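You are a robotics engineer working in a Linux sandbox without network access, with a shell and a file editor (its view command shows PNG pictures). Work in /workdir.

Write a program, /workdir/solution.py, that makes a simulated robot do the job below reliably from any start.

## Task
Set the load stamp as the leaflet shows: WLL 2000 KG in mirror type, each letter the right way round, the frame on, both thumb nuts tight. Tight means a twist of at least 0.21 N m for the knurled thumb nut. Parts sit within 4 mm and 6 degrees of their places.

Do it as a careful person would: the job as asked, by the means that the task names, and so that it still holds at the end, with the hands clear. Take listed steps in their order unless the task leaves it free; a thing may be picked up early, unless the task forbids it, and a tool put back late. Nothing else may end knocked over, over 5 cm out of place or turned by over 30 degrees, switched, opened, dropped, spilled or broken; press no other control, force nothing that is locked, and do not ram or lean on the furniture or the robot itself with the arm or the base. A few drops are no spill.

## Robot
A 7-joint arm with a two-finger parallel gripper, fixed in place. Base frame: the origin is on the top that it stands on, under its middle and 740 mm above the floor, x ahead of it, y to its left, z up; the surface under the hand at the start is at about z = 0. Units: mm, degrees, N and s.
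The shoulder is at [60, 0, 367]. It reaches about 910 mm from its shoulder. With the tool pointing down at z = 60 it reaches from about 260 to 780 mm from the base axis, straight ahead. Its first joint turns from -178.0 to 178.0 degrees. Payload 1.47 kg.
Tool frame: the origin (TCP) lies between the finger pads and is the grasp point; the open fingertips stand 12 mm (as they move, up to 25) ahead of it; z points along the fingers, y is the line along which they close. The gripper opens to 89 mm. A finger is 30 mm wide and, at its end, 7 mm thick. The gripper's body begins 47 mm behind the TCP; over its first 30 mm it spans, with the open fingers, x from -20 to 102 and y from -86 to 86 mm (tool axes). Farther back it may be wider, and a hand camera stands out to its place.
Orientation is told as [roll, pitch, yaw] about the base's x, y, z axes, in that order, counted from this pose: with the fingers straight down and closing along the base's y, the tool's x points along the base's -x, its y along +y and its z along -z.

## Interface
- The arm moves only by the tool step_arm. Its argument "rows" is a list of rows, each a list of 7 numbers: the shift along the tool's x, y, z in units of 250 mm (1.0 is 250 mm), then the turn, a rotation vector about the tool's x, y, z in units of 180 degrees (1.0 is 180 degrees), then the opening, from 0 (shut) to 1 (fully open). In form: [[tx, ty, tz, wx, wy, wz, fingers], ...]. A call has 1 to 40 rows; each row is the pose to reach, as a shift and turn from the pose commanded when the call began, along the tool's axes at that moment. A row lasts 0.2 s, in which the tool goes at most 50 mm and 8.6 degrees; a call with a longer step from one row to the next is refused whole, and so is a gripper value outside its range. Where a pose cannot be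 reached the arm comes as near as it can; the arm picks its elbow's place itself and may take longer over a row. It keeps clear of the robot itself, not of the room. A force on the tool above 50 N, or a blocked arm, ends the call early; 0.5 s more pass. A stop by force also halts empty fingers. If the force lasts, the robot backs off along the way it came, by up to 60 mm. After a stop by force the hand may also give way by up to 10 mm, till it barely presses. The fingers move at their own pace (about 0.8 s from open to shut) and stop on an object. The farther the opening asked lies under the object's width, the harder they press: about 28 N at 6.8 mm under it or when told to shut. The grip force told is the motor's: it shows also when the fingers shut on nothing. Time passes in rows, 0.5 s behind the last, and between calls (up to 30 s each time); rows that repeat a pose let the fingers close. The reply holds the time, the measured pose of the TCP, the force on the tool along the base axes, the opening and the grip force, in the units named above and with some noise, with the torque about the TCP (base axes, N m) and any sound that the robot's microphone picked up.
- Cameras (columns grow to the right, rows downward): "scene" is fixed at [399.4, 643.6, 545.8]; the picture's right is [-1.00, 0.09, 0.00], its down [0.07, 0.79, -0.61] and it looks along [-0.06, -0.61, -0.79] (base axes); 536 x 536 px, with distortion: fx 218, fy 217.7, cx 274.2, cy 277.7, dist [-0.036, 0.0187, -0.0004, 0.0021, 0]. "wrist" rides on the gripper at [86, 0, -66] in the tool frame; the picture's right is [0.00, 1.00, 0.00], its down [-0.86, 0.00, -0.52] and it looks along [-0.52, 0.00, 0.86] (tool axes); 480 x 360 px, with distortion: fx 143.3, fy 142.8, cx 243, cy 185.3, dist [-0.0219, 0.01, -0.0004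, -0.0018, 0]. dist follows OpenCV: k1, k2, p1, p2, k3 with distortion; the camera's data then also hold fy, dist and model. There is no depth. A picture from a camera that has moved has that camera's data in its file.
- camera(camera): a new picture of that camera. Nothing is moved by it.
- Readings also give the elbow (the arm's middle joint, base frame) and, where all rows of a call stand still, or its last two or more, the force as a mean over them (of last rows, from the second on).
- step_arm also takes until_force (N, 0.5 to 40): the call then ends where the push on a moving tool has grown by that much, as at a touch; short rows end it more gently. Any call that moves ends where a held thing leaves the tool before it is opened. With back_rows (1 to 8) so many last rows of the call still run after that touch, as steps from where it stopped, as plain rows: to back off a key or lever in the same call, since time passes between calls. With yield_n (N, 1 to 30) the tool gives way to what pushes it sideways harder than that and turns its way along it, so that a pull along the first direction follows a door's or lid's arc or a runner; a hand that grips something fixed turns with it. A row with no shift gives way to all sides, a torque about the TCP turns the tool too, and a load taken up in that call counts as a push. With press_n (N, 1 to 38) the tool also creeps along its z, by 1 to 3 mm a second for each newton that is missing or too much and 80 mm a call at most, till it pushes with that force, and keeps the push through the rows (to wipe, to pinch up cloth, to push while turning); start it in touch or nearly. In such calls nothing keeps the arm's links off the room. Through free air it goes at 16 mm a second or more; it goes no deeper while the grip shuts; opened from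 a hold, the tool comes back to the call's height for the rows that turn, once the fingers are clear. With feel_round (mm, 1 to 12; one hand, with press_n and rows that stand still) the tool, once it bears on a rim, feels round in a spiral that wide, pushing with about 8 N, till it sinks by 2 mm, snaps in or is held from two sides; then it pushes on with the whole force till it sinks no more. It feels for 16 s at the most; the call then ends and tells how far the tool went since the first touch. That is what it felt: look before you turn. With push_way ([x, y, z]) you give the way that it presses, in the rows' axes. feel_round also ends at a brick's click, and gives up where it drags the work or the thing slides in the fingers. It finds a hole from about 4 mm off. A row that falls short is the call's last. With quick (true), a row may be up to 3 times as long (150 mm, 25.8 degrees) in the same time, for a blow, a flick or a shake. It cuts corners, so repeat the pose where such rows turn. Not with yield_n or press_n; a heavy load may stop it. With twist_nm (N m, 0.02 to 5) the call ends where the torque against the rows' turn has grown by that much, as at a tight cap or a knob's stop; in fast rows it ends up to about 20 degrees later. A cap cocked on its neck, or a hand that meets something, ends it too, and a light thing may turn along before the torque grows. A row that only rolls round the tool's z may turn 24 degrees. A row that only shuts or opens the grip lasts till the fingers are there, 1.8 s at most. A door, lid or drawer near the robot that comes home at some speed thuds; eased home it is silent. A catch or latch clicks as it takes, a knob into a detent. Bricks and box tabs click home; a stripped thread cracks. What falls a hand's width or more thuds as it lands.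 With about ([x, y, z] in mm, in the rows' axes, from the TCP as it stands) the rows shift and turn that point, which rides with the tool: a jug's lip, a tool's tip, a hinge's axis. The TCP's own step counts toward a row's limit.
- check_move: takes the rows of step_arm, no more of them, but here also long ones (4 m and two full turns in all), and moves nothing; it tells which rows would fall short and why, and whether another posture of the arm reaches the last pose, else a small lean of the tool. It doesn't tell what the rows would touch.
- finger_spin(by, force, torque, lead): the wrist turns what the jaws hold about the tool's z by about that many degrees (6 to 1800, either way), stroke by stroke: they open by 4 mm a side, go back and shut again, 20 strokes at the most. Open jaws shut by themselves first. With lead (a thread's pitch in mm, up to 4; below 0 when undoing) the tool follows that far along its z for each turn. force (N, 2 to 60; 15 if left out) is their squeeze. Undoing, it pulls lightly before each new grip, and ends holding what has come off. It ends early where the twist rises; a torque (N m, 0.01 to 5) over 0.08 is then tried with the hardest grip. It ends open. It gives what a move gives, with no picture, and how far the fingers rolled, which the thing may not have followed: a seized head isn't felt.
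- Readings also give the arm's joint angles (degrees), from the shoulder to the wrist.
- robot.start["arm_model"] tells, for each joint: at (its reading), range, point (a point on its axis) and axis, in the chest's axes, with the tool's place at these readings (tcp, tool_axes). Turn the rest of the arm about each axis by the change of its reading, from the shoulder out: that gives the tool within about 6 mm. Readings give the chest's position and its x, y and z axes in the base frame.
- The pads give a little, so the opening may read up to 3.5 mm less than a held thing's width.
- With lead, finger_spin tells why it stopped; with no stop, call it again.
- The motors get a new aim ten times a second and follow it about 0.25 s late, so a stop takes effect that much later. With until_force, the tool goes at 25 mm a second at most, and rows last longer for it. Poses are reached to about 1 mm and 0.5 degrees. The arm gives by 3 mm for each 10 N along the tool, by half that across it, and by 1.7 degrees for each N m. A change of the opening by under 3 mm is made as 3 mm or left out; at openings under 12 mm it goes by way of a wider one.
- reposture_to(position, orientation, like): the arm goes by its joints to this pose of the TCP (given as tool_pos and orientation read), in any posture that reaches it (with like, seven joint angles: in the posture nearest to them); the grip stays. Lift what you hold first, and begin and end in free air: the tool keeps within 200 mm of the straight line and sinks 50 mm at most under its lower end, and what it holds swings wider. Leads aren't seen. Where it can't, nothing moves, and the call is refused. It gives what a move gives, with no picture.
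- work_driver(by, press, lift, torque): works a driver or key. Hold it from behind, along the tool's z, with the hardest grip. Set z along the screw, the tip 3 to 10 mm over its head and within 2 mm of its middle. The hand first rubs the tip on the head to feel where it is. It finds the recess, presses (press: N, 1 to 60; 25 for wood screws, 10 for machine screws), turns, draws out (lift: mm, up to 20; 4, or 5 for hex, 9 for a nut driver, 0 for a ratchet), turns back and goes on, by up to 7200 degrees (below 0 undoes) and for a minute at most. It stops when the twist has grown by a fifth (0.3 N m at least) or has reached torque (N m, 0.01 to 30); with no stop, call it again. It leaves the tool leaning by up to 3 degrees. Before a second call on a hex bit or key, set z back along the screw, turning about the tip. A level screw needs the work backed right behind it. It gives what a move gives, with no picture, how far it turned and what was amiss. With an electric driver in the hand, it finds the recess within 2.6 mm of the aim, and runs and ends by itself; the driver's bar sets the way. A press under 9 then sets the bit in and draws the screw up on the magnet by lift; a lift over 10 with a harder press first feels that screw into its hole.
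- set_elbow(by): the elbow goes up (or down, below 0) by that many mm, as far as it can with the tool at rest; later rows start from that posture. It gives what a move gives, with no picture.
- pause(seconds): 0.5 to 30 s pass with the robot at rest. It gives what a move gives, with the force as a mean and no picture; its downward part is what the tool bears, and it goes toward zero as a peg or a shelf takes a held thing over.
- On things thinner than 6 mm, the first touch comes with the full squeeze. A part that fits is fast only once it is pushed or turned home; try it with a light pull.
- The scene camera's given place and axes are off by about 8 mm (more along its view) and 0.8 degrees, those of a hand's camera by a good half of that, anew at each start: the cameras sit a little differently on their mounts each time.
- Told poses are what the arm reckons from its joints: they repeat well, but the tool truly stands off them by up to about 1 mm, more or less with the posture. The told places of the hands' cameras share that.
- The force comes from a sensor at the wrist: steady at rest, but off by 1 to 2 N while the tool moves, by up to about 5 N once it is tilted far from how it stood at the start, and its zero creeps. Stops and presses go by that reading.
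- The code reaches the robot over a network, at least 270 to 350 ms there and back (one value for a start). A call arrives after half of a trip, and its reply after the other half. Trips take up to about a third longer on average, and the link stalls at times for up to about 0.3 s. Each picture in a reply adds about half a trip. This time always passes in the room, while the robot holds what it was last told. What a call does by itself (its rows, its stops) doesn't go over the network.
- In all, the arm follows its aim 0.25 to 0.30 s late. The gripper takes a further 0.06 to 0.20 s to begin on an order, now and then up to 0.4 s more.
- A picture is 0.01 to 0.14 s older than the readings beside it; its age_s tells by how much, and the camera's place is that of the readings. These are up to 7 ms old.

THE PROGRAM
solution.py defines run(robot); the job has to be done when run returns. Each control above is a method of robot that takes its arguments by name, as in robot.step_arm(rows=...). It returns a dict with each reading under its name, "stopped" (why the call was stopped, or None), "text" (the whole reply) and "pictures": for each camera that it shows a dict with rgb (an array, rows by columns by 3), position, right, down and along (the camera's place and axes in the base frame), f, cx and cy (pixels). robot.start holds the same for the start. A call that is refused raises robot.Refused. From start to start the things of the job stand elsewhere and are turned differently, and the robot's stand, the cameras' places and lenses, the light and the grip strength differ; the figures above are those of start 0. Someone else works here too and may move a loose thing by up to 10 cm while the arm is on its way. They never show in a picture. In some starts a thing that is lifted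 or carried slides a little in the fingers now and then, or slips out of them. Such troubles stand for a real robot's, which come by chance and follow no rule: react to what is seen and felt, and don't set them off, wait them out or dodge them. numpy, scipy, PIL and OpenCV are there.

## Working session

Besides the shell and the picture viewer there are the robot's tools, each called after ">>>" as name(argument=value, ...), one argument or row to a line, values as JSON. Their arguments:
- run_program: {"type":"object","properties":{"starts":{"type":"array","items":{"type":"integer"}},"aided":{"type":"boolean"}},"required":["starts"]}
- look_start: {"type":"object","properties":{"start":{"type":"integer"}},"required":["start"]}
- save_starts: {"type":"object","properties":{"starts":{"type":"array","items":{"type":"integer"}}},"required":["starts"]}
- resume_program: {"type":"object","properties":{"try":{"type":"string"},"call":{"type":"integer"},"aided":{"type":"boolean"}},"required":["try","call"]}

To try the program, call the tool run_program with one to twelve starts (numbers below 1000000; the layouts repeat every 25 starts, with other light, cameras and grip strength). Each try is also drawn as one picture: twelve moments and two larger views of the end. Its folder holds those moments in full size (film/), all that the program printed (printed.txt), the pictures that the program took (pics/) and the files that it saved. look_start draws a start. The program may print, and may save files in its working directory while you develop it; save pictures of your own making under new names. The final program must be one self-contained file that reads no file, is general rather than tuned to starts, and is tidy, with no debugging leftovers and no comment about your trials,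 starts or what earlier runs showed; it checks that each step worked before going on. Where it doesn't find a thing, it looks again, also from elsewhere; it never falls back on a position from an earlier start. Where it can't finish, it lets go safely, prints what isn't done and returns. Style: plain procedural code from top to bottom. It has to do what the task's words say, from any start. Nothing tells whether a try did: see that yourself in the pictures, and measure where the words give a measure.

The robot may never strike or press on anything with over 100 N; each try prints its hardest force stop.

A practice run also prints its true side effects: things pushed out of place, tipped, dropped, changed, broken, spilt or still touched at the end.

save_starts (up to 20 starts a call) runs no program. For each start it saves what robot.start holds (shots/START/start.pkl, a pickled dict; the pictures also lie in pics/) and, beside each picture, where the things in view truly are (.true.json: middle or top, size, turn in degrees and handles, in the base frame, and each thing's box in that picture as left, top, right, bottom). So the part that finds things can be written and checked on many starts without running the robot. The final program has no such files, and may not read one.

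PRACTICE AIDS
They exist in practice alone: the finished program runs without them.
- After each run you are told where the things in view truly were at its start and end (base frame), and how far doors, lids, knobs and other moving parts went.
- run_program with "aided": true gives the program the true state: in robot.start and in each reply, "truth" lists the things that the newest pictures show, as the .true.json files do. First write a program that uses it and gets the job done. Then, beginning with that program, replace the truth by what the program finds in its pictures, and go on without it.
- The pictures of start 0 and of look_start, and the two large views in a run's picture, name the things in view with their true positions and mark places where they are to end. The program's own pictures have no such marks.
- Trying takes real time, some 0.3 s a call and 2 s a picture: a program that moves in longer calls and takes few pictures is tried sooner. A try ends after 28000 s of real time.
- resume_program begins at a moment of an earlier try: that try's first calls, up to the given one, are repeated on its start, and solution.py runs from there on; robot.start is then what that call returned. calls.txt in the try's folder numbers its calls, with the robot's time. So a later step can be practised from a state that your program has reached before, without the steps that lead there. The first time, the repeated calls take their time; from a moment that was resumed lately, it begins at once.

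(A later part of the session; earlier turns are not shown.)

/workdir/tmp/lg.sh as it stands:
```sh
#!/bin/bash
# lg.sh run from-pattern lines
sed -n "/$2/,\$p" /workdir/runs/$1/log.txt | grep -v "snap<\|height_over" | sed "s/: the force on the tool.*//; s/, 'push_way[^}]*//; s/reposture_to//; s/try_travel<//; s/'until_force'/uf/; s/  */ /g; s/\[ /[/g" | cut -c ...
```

>>> run_program(
  starts=[0,3,8,12],
  aided=true,
)

```text
start 0: the program ran to its end; ended at 1663 s after 636 calls; force stops 0; side effects: none; picture: runs/021_start0/film.png
truly, at the start (base frame, mm): letter w block middle [308.0, -47.0, 24.0], turned -43.0 degrees; letter l block middle [246.0, 255.0, 15.0], turned 84.0 degrees; letter l block middle [491.0, 278.0, 15.0], turned 84.0 degrees; blank block middle [237.0, 501.0, 20.0], turned -133.0 degrees; figure two block middle [53.0, 245.0, 15.0], turned 55.0 degrees; zero block middle [451.0, -19.0, 15.0], turned -161.0 degrees; zero block middle [259.0, 337.0, 15.0], turned 101.0 degrees; zero block middle [285.0, -102.0, 24.0], turned -51.0 degrees; kilogram block middle [259.0, 45.0, 24.0], turned 95.0 degrees; clamp frame middle [175.0, 276.0, 24.0], turned -88.0 degrees; knurled thumb nut middle [432.0, 393.0, 7.0], turned -65.0 degrees; knurled thumb nut middle [492.0, 180.0, 7.0], turned 51.0 degrees; figure four block middle [349.0, 502.0, 24.0], turned -78.0 degrees; type holder middle [373.0, 269.0, 22.0], turned -90.0 degrees; frame rest middle [175.0, 276.0, 11.0], turned -88.0 degrees; type board middle [290.0, 537.0, 11.0], turned -84.0 degrees
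truly, at the end (base frame, mm): zero block middle [324.0, 315.0, 30.0], turned 90.0 degrees; zero block middle [324.0, 277.0, 30.0], turned -90.0 degrees; zero block middle [324.0, 296.0, 30.0], turned -90.0 degrees; kilogram block middle [324.0, 340.0, 30.0], turned -90.0 degrees; clamp frame middle [324.0, 269.0, 25.0], turned -91.0 degrees; knurled thumb nut middle [324.0, 398.0, 35.0], turned -45.0 degrees; figure four block middle [349.0, 502.0, 24.0], turned -78.0 degrees; type board middle [290.0, 537.0, 11.0], turned -84.0 degrees; type holder middle [373.0, 269.0, 22.0], turned -90.0 degrees; frame rest middle [175.0, 276.0, 11.0], turned -88.0 degrees; leaflet middle [632.0, 279.0, 133.0], turned -91.0 degrees
DONE

start 3: the program ran to its end; ended at 1442 s after 719 calls; force stops 0; side effects: none; picture: runs/021_start3/film.png
truly, at the start (base frame, mm): letter w block middle [362.0, 276.0, 15.0], turned -77.0 degrees; letter l block middle [425.0, 715.0, 15.0], turned 37.0 degrees; letter l block middle [363.0, 349.0, 15.0], turned 104.0 degrees; blank block middle [73.0, 665.0, 11.0], turned -64.0 degrees; figure two block middle [35.0, 623.0, 15.0], turned -62.0 degrees; zero block middle [219.0, -70.0, 15.0], turned 107.0 degrees; zero block middle [172.0, 751.0, 15.0], turned 100.0 degrees; zero block middle [352.0, 177.0, 24.0], turned -73.0 degrees; kilogram block middle [128.0, 437.0, 15.0], turned -172.0 degrees; clamp frame middle [-6.0, 401.0, 24.0], turned -72.0 degrees; knurled thumb nut middle [297.0, 416.0, 7.0], turned -67.0 degrees; knurled thumb nut middle [273.0, 304.0, 7.0], turned -90.0 degrees; type holder middle [248.0, 353.0, 22.0], turned -92.0 degrees; leaflet middle [503.0, 344.0, 133.0], turned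 -92.0 degrees; figure four block middle [313.0, 581.0, 24.0], turned -85.0 degrees; type board middle [258.0, 95.0, 11.0], turned -91.0 degrees
truly, at the end (base frame, mm): letter w block middle [197.0, 279.0, 30.0], turned -92.0 degrees; letter l block middle [198.0, 300.0, 30.0], turned -92.0 degrees; letter l block middle [197.0, 316.0, 30.0], turned -92.0 degrees; blank block middle [198.0, 330.0, 26.0], turned 88.0 degrees; figure two block middle [199.0, 345.0, 30.0], turned -92.0 degrees; zero block middle [200.0, 382.0, 30.0], turned 88.0 degrees; zero block middle [201.0, 401.0, 30.0], turned -92.0 degrees; zero block middle [200.0, 363.0, 30.0], turned 88.0 degrees; kilogram block middle [202.0, 427.0, 30.0], turned -92.0 degrees; clamp frame middle [71.0, 442.0, 3.0], turned -82.0 degrees; knurled thumb nut middle [297.0, 416.0, 7.0], turned -67.0 degrees; knurled thumb nut middle [273.0, 304.0, 7.0], turned -90.0 degrees; type board middle [258.0, 95.0, 11.0], turned -91.0 degrees; type holder middle [248.0, 353.0, 22.0], turned -92.0 degrees; letter t block middle [313.0, 54.0, 24.0], turned -97.0 degrees; leaflet middle [503.0, 344.0, 133.0], turned -92.0 degrees
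Trouble in setting block 2 (L): the L has slipped in the fingers.
Trouble in setting block 2 (L): a move ended early (stopped in row 1: the held thing left the tool; the commanded pose is now the measured one).
Trouble in setting block 2 (L): the L is not where it was.
Trouble in setting block 4 (blank): the blank has slipped in the fingers.
Trouble in setting block 8 (0): the 0 is not where it was.
Trouble in putting the frame on: the frame has slipped in the fingers.
Trouble in putting the frame on: the fingers cannot get at the frame.
Trouble in putting the frame on: the fingers cannot get at the frame.
Trouble in putting the frame on: the fingers cannot get at the frame.
Trouble in putting the frame on: the fingers cannot get at the frame.
Trouble in putting the frame on: the fingers cannot get at the frame.
GAVE UP

start 8: the program ran to its end; ended at 1518 s after 621 calls; force stops 0; side effects: none; picture: runs/021_start8/film.png
truly, at the start (base frame, mm): letter w block middle [174.0, -364.0, 15.0], turned -142.0 degrees; letter l block middle [558.0, 126.0, 24.0], turned 81.0 degrees; letter l block middle [347.0, -314.0, 24.0], turned 119.0 degrees; blank block middle [811.0, 173.0, 11.0], turned 86.0 degrees; figure two block middle [668.0, 338.0, 15.0], turned -74.0 degrees; zero block middle [74.0, -259.0, 15.0], turned 6.0 degrees; zero block middle [711.0, 83.0, 24.0], turned 14.0 degrees; zero block middle [468.0, -228.0, 15.0], turned 166.0 degrees; kilogram block middle [332.0, -196.0, 24.0], turned -22.0 degrees; clamp frame middle [264.0, 43.0, 24.0], turned -148.0 degrees; knurled thumb nut middle [571.0, -130.0, 7.0], turned 97.0 degrees; knurled thumb nut middle [504.0, -140.0, 7.0], turned -152.0 degrees; leaflet middle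 [597.0, -302.0, 133.0], turned -137.0 degrees; type holder middle [471.0, -66.0, 22.0], turned -136.0 degrees; letter t block middle [285.0, -315.0, 24.0], turned -144.0 degrees; type board middle [278.0, -247.0, 11.0], turned -138.0 degrees
truly, at the end (base frame, mm): letter w block middle [383.0, -83.0, 30.0], turned -136.0 degrees; letter l block middle [398.0, -69.0, 30.0], turned -136.0 degrees; letter l block middle [409.0, -58.0, 30.0], turned -136.0 degrees; figure two block middle [430.0, -38.0, 30.0], turned -136.0 degrees; zero block middle [470.0, 2.0, 30.0], turned -136.0 degrees; zero block middle [443.0, -25.0, 30.0], turned -136.0 degrees; zero block middle [456.0, -11.0, 30.0], turned 44.0 degrees; kilogram block middle [489.0, 19.0, 30.0], turned -136.0 degrees; clamp frame middle [438.0, -30.0, 25.0], turned -136.0 degrees; knurled thumb nut middle [530.0, 59.0, 35.0], turned 111.0 degrees; knurled thumb nut middle [344.0, -120.0, 34.0], turned 19.0 degrees; figure four block middle [676.0, 41.0, 24.0], turned -126.0 degrees; type board middle [663.0, 108.0, 11.0], turned -133.0 degrees; type holder middle [471.0, -66.0, 22.0], turned -136.0 degrees; frame rest middle [265.0, 43.0, 11.0], turned -148.0 degrees; leaflet middle [597.0, -302.0, 133.0], turned -137.0 degrees
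Trouble in setting block 8 (0): the 0 has slipped in the fingers.
Trouble in setting block 9 (KG): the KG has slipped in the fingers.
Trouble in tightening the second nut: a move ended early (None).
DONE

start 12: the program ran to its end; ended at 959 s after 512 calls; force stops 0; side effects: none; picture: runs/021_start12/film.png
truly, at the start (base frame, mm): letter w block middle [340.0, -7.0, 24.0], turned 53.0 degrees; letter l block middle [316.0, 651.0, 24.0], turned 69.0 degrees; letter l block middle [208.0, -99.0, 15.0], turned 85.0 degrees; blank block middle [322.0, 606.0, 20.0], turned 166.0 degrees; figure two block middle [241.0, 572.0, 15.0], turned -124.0 degrees; zero block middle [334.0, -101.0, 15.0], turned 50.0 degrees; zero block middle [420.0, 550.0, 24.0], turned 7.0 degrees; zero block middle [489.0, 217.0, 15.0], turned -104.0 degrees; kilogram block middle [554.0, 3.0, 15.0], turned -113.0 degrees; clamp frame middle [145.0, 359.0, 24.0], turned -106.0 degrees; knurled thumb nut middle [510.0, 389.0, 7.0], turned -12.0 degrees; knurled thumb nut middle [481.0, 139.0, 7.0], turned -107.0 degrees; leaflet middle [639.0, 267.0, 133.0], turned -96.0 degrees; type holder middle [386.0, 295.0, 22.0], turned -96.0 degrees; figure four block middle [484.0, 549.0, 24.0], turned -81.0 degrees; type board middle [358.0, 27.0, 11.0], turned -96.0 degrees
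truly, at the end (base frame, mm): letter w block middle [330.0, 225.0, 30.0], turned -96.0 degrees; letter l block middle [332.0, 246.0, 30.0], turned -96.0 degrees; letter l block middle [333.0, 261.0, 30.0], turned -96.0 degrees; blank block middle [335.0, 275.0, 26.0], turned 84.0 degrees; figure two block middle [337.0, 290.0, 30.0], turned -96.0 degrees; zero block middle [343.0, 346.0, 30.0], turned -96.0 degrees; zero block middle [341.0, 327.0, 30.0], turned -96.0 degrees; zero block middle [339.0, 308.0, 30.0], turned -96.0 degrees; kilogram block middle [346.0, 372.0, 30.0], turned -96.0 degrees; clamp frame middle [338.0, 301.0, 26.0], turned -96.0 degrees; knurled thumb nut middle [510.0, 389.0, 7.0], turned -12.0 degrees; knurled thumb nut middle [481.0, 139.0, 7.0], turned -107.0 degrees; type holder middle [386.0, 295.0, 22.0], turned -96.0 degrees; leaflet middle [639.0, 267.0, 133.0], turned -96.0 degrees; figure four block middle [484.0, 549.0, 24.0], turned -81.0 degrees; frame rest middle [145.0, 359.0, 11.0], turned -106.0 degrees
Trouble in setting block 4 (blank): the blank is not where it was.
Trouble in putting the frame on: the frame is not seated.
Trouble in putting the frame on: the fingers cannot get at the frame.
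Trouble in putting the frame on: the fingers cannot get at the frame.
Trouble in putting the frame on: the fingers cannot get at the frame.
Trouble in putting the frame on: the fingers cannot get at the frame.
Trouble in putting the frame on: the fingers cannot get at the frame.
GAVE UP
```

```bash
cd /workdir; tmp/lg.sh 021_start12 "STEP 10" 62 190; echo; tmp/lg.sh 021_start3 "STEP 10" 32 190
```

```text
STEP 10 putting the frame on
452 t855 move<grip<put_frame_on 3 uvz [-74.7 0.3 105.7] rpy [0. 0.1 179.7] F [-0.6 -0. 0. ] T [-0.01 -0.09 0. ] op 88.9 | 
453 t857 look<look_down uvz [-158.8 -50.9 125.8] rpy [0.1 0. -143.8] F [-0.6 -0.1 0.1] T [0.01 -0.08 0.01] op 88.9 | 
455 t859 look<look_down uvz [22.2 -50. 126.6] rpy [0. -0.1 -144. ] F [-0.6 -0.1 0.4] T [0.02 -0.1 -0.01] op 88.9 | 
 ## fit_edges 171 2v [337.84 300.67 0. ] -96.20 0.0s
457 t862 move<grip<pick_up 3 uvz [21.9 -49.9 126.3] rpy [0.1 0. -144. ] F [-0.5 -0.2 0.4] T [0.03 -0.1 0. ] op 60.8 | 
458 t865 travel<pick_up uvz [-37.1 -197.6 115.6] rpy [0.2 0.2 -9.7] F [-0.4 -0.2 0.4] T [0.05 -0.06 0. ] op 60.8 | 
 ## fit_edges 229 1v frame uvz[-36.2 -197.6 21. ] yaw170 lean0 s0 0.0s
 ## is_there frame uvz[-36.2 -197.6 21. ] yaw170 lean0 s0 True 0.1s
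460 t868 move<pick_up<take_frame 2 {uf: 8} uvz [-35.9 -198.1 71.2] rpy [-0.2 -0.2 -9.9] F [-0.3 -0.4 0.1] T [0.07 -0.04 0. ] op 60.8 | 
461 t870 move<touch<g 6 {uf: 6} uvz [-36.2 -197.5 40.4] rpy [-0.2 -0.2 -9.9] F [-0.6 0. 0.3] T [-0. -0.08 0. ] op 60.8 | 
 ## touch 0.2 0.0s
462 t873 move<grip<pick_up 3 uvz [-36. -197.7 40.5] rpy [-0.3 -0.2 -9.8] F [-0.4 0. 0.6] T [-0.05 -0.43 0.03] op 46.0 | 
463 t874 move<pick_up<take_frame 3 uvz [-35.1 -197.9 99.9] rpy [-0.4 0.4 -9.8] F [0. -0.2 -3.8] T [0.07 0.32 0.01] op 46.0 | 
464 t876 travel<lower_frame uvz [0.5 0.4 102.4] rpy [0. 0.2 -0.5] F [-0.3 0.1 -0.9] T [-0.01 -0.04 -0.01] op 46.0 | 
 TRUE frame [-1.3 0. 86. ] yaw 0 tilt 6 [67.0, 105.0] {}
 HELD frame uvz[0.5 0.4 82.8] yaw179 lean0 s0
 ## fit_edges 52 1v frame uvz[-2.6 0.5 81.5] yaw179 lean9 s0 0.1s
466 t879 move<lower_frame<put_frame_on 3 {uf: 15} uvz [-0.7 0.6 78.6] rpy [-0.1 -8.7 0.4] F [-0.7 0. -0.9] T [0.01 -0.1 0. ] op 46.0 | 
 TRUE frame [1.6 0.3 62. ] yaw 0 tilt 3 [53.0, 71.0] {}
 HELD frame uvz[-0.6 0.6 57.5] yaw-180 lean0 s0
 ## fit_edges 63 1v frame uvz[1. 0.6 55.6] yaw-180 lean2 s0 0.1s
468 t881 move<lower_frame<put_frame_on 2 {uf: 6} uvz [-1.4 -0.5 72.5] rpy [0.1 -7.2 0.3] F [-0.3 -0. -0.9] T [0. -0.04 0. ] op 46.0 | 
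469 t885 move<touch<g 13 {uf: 4} uvz [-1.2 -0.4 47.6] rpy [0. -7.2 0.4] F [-0.4 -0.1 0.7] T [-0.02 -0.06 0. ] op 46.0 | stopped in row 13
 ## touch 1.6 0.0s
 ## feel_into True 0.0s
470 t886 move<touch<g 2 {uf: 5} uvz [-1.2 -0.4 47.6] rpy [0. -7.2 0.4] F [-0.4 -0.3 1. ] T [0.02 -0.06 0.02] op 46.0 | stopped in row 2
 ## touch 2.6 0.0s
471 t888 move<grip<release 3 uvz [-1.2 -0.4 47.6] rpy [0. -7.2 0.4] F [-0.4 -0.1 0.4] T [0.02 -0.06 0.01] op 58.5 | 
472 t889 move<lower_frame<put_frame_on 3 uvz [-1.4 -0.8 118.2] rpy [0.1 -7.2 0.4] F [-0.2 0.4 0.3] T [-0.03 -0.03 0. ] op 58.5 | 
473 t891 move<grip<frame_is_seated 3 uvz [-1.6 -0.6 117.8] rpy [0. -7.2 0.4] F [-0.4 0. 0.2] T [0.01 -0.09 0. ] op 88.9 | 
474 t893 look<look_down uvz [-25.9 9.3 136.3] rpy [0. 0. 6.1] F [-0.4 -0.1 0. ] T [0.04 -0.08 0. ] op 88.9 | 
476 t895 look<look_down uvz [84.1 9.5 136. ] rpy [0.1 0.1 6.1] F [-0.8 0.1 0.3] T [-0.02 -0.13 -0.01] op 88.9 | 
478 t898 look<look_down uvz [178.6 50.3 135.7] rpy [0.1 -0.1 36.1] F [-0.6 -0.3 0.3] T [0.05 -0.1 0. ] op 88.9 | 
 ## fit_edges 255 3v frame uvz[-0. 0.3 18.8] yaw0 lean1 s0 0.1s
480 t900 move<grip<press_frame_down 3 uvz [178.1 50.5 135.7] rpy [0. -0.2 36.1] F [-0.5 -0.1 0.1] T [0.04 -0.08 0. ] op 0.0 | 
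481 t902 travel<press_frame_down uvz [107.1 -0.4 113.4] rpy [0. 0.2 90. ] F [-0.4 0.2 0.3] T [-0.01 -0.06 0. ] op 0.0 | 
482 t910 move<touch<g 33 {uf: 10} uvz [108.4 0.6 52.3] rpy [0. 0.2 89.8] F [-0.3 -0.5 1.3] T [0.01 -0.11 -0.01] op 0.0 | stopped in row 33
 ## touch 3.4 0.0s
483 t912 move<press_frame_down<put_frame_on 3 uvz [108. -0.2 113.1] rpy [0.1 -0.4 90. ] F [-0.4 -0. 0.3] T [0.01 -0.07 0. ] op 0.0 | 
484 t914 travel<press_frame_down uvz [-107.2 0.7 112.9] rpy [0. 0. 89.9] F [-0.5 0.2 0.2] T [-0.02 -0.07 0. ] op 0.0 | 
485 t921 move<touch<g 32 {uf: 10} uvz [-108.3 0.1 52.3] rpy [0. 0. 89.9] F [1.5 -1. 6.4] T [-0.05 -0.11 0. ] op 0.0 | 
 ## touch 3.3 0.0s
486 t924 move<press_frame_down<put_frame_on 3 uvz [-108.3 -0.1 109.1] rpy [0. 0. 89.9] F [-0.6 -0.2 0.1] T [0.03 -0.1 0. ] op 0.0 | 
487 t926 move<grip<frame_is_seated 3 uvz [-108.8 -0.9 109.8] rpy [0. 0. 90.3] F [-0.4 0.1 0.2] T [-0.04 -0.07 0. ] op 88.9 | 
488 t928 look<look_down uvz [-76.7 76.8 135.3] rpy [0. 0. 66.2] F [-0.5 0. 0.1] T [-0.01 -0.07 0. ] op 88.9 | 
490 t931 look<look_down uvz [67.5 50.2 135.3] rpy [0.2 -0.1 36.3] F [-0.5 -0.2 0.5] T [0.03 -0.08 0. ] op 88.9 | 
492 t933 look<look_down uvz [178. 50.4 135.6] rpy [0.3 0. 36.2] F [-0.3 0.3 0.5] T [-0.03 -0.05 0. ] op 88.9 | 
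 ## fit_edges 282 3v frame uvz[-0.8 0.3 19.5] yaw0 lean2 s0 0.1s
PRINT Trouble in putting the frame on: the frame is not seated.
CHECKPOINT T493 call 493
494 t935 move<let_go<insist 1 uvz [177.2 50.6 135.5] rpy [0.2 -0.1 36.3] F [-0.5 -0. 0.2] T [0.03 -0.1 0. ] op 88.9 | 
495 t937 move<grip<put_frame_on 3 uvz [177.2 50.6 135.4] rpy [0.2 -0.1 36.3] F [-0.5 -0. 0.2] T [-0.01 -0.09 0. ] op 88.9 | 
496 t939 look<look_down uvz [68.8 50.2 266. ] rpy [0.2 -0.1 36.3] F [-0.5 0.1 0. ] T [-0.01 -0.07 0. ] op 88.9 | 
498 t942 look<look_down uvz [182.4 50.9 135.2] rpy [0.1 0. 36.3] F [-0.3 0.1 0.3] T [-0.01 -0.04 0. ] op 88.9 | 
500 t944 look<look_down uvz [72.4 50.5 135.6] rpy [0. -0.1 36.2] F [-0.4 0.2 0.4] T [-0.01 -0.06 0. ] op 88.9 | 
502 t946 look<look_down uvz [-37.9 50.2 135.4] rpy [0.1 -0.1 36.2] F [-0.5 -0.1 0.2] T [0.01 -0.06 0. ] op 88.9 | 
 ## fit_edges 261 3v frame uvz[-0.4 0.1 20.1] yaw-180 lean3 s0 0.2s
PRINT Trouble in putting the frame on: the fingers cannot get at the frame.
CHECKPOINT T503 call 503
504 t948 move<let_go<insist 1 uvz [-37.9 50.3 135.4] rpy [0.1 0. 36.2] F [-0.5 -0.1 0.2] T [0.02 -0.1 -0.01] op 88.9 | 
505 t950 move<grip<put_frame_on 3 uvz [-37.9 50.3 135.4] rpy [0.1 0. 36.2] F [-0.5 -0.1 0.2] T [0.03 -0.07 0. ] op 88.9 | 

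STEP 10 putting the frame on
668 t1371 move<grip<put_frame_on 3 uvz [-74.7 0.6 105.9] rpy [0.2 0.1 0.4] F [-0.9 -0. 0.5] T [0. -0.12 -0.02] op 88.7 | 
669 t1372 look<look_down uvz [-3. 2.9 122.6] rpy [-0.2 -0.1 1.8] F [-0.6 -0. 0.7] T [-0.01 -0.09 -0.02] op 88.7 | 
671 t1375 look<look_down uvz [130.5 76.7 123. ] rpy [0.1 0. 62. ] F [-0.8 0.1 0.7] T [-0.02 -0.11 -0.02] op 88.7 | 
 ## fit_edges 219 2v [198.84 355.68 0. ] -92.04 0.0s
673 t1378 move<grip<pick_up 3 uvz [129.7 76.8 122.9] rpy [0. 0. 61.9] F [-0.8 0. 0.7] T [-0.01 -0.11 -0.02] op 60.8 | 
674 t1381 travel<pick_up uvz [-38.4 -206.4 115.7] rpy [0.2 0.1 20.6] F [-0.7 0.4 0.7] T [-0.07 -0.08 -0.02] op 60.8 | 
 ## fit_edges 184 1v frame uvz[-38. -206.6 21. ] yaw-160 lean0 s0 0.0s
 ## is_there frame uvz[-38. -206.6 21. ] yaw-160 lean0 s0 True 0.0s
676 t1384 move<pick_up<take_frame 2 {uf: 8} uvz [-38.1 -207. 70.6] rpy [-0.3 -0.1 20.1] F [-0.8 0.1 0.4] T [-0.01 -0.11 -0.02] op 60.8 | 
677 t1386 move<touch<g 6 {uf: 6} uvz [-38.2 -206.9 41. ] rpy [-0.3 -0.1 20.1] F [-0.7 -0. 0.7] T [0.01 -0.1 -0.02] op 60.8 | 
 ## touch 0.6 0.0s
678 t1388 move<grip<pick_up 3 uvz [-37.8 -206.9 40.8] rpy [-0.4 -0.1 20.1] F [-0.7 0. 1. ] T [0.09 -0.19 0. ] op 46.0 | 
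679 t1389 move<pick_up<take_frame 3 uvz [-37.3 -206.8 99.8] rpy [-0.4 -0.1 20.1] F [-0.5 0.2 -0.8] T [-0.05 -0.07 -0.02] op 46.0 | 
680 t1391 travel<lower_frame uvz [-79.3 -133.8 198.6] rpy [4.5 -0.8 8.5] F [-0.5 0.1 0.8] T [-0.03 -0.06 -0.02] op 0.0 | heard: thud / stopped: the held thing left the tool; the commanded po
PRINT Trouble in putting the frame on: the frame has slipped in the fingers.
CHECKPOINT T680 call 680
681 t1392 move<let_go<insist 1 uvz [-79.2 -133.7 198.6] rpy [4.5 -0.8 8.5] F [-0.4 0.1 0.8] T [-0.03 -0.07 -0.02] op 0.0 | 
682 t1395 move<grip<put_frame_on 3 uvz [-79.2 -133.7 198.5] rpy [4.5 -0.8 8.5] F [-0.5 0.1 0.8] T [-0.04 -0.07 -0.02] op 88.7 | 
683 t1396 look<look_down uvz [8. -128.7 262.6] rpy [0.1 0.2 2. ] F [-0.6 -0. 0.7] T [-0.01 -0.11 -0.02] op 88.7 | 
685 t1400 look<look_down uvz [61. -34.4 132.4] rpy [-0.1 -0.1 62.3] F [-1. 0.4 0.7] T [-0.06 -0.14 -0.02] op 88.7 | 
687 t1402 look<look_down uvz [-46.6 -54.9 132.5] rpy [-0.1 -0.1 62.2] F [-0.7 0.2 0.5] T [-0.04 -0.1 -0.03] op 88.7 | 
689 t1404 look<look_down uvz [-155.1 -76.7 133.4] rpy [-0.2 -0.1 62.3] F [-0.6 0.2 0.6] T [-0.03 -0.08 -0.03] op 88.7 | 
 ## fit_edges 529 3v frame uvz[-82.6 -132.1 -1.8] yaw-170 lean3 s0 0.1s
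691 t1406 look<look_down uvz [-14.9 46.6 122.7] rpy [0. 0.3 31.8] F [-0.6 0.1 0.7] T [-0.02 -0.12 -0.01] op 88.7 | 
693 t1410 look<look_down uvz [129.7 77.3 123.4] rpy [0.1 -0.1 62.2] F [-0.8 0.3 0.9] T [-0.05 -0.12 -0.03] op 88.7 | 
 ## fit_edges 184 2v [198.83 355.76 0. ] -92.00 0.0s
PRINT Trouble in putting the frame on: the fingers cannot get at the frame.
CHECKPOINT T694 call 694
695 t1411 move<let_go<insist 1 uvz [129.9 77.2 123.3] rpy [0.1 -0.1 62.1] F [-0.8 0.3 0.8] T [-0.03 -0.09 -0.03] op 88.7 | 
696 t1413 move<grip<put_frame_on 3 uvz [130. 77.2 123.3] rpy [0.1 -0.1 62.1] F [-0.8 0.3 0.8] T [-0.06 -0.11 -0.03] op 88.7 | 
697 t1415 look<look_down uvz [-50.3 77. 122.6] rpy [0.1 -0.1 62.2] F [-0.8 0.3 0.5] T [-0.06 -0.11 -0.02] op 88.7 | 
```

```bash
cd /workdir && wc -l src/*.py dev/*.py && cat build.sh
```

```text
   207 src/10_head.py
   223 src/20_arm.py
    79 src/30_look.py
    62 src/40_large.py
   133 src/45_edges.py
   161 src/50_small.py
   164 src/60_plan.py
   137 src/70_survey.py
   128 src/75_hands.py
   356 src/80_job.py
    23 dev/aid.py
    61 dev/base.py
    19 dev/cam.py
    49 dev/collect.py
    65 dev/dims1.py
    37 dev/e1.py
    72 dev/e2.py
     8 dev/e3.py
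    39 dev/log.py
    59 dev/main.py
    54 dev/off.py
     6 dev/truth.py
  2142 total
#!/bin/bash
cd /workdir; cat src/*.py "$@" > solution.py; python3 -m py_compile solution.py && wc -l solution.py
```

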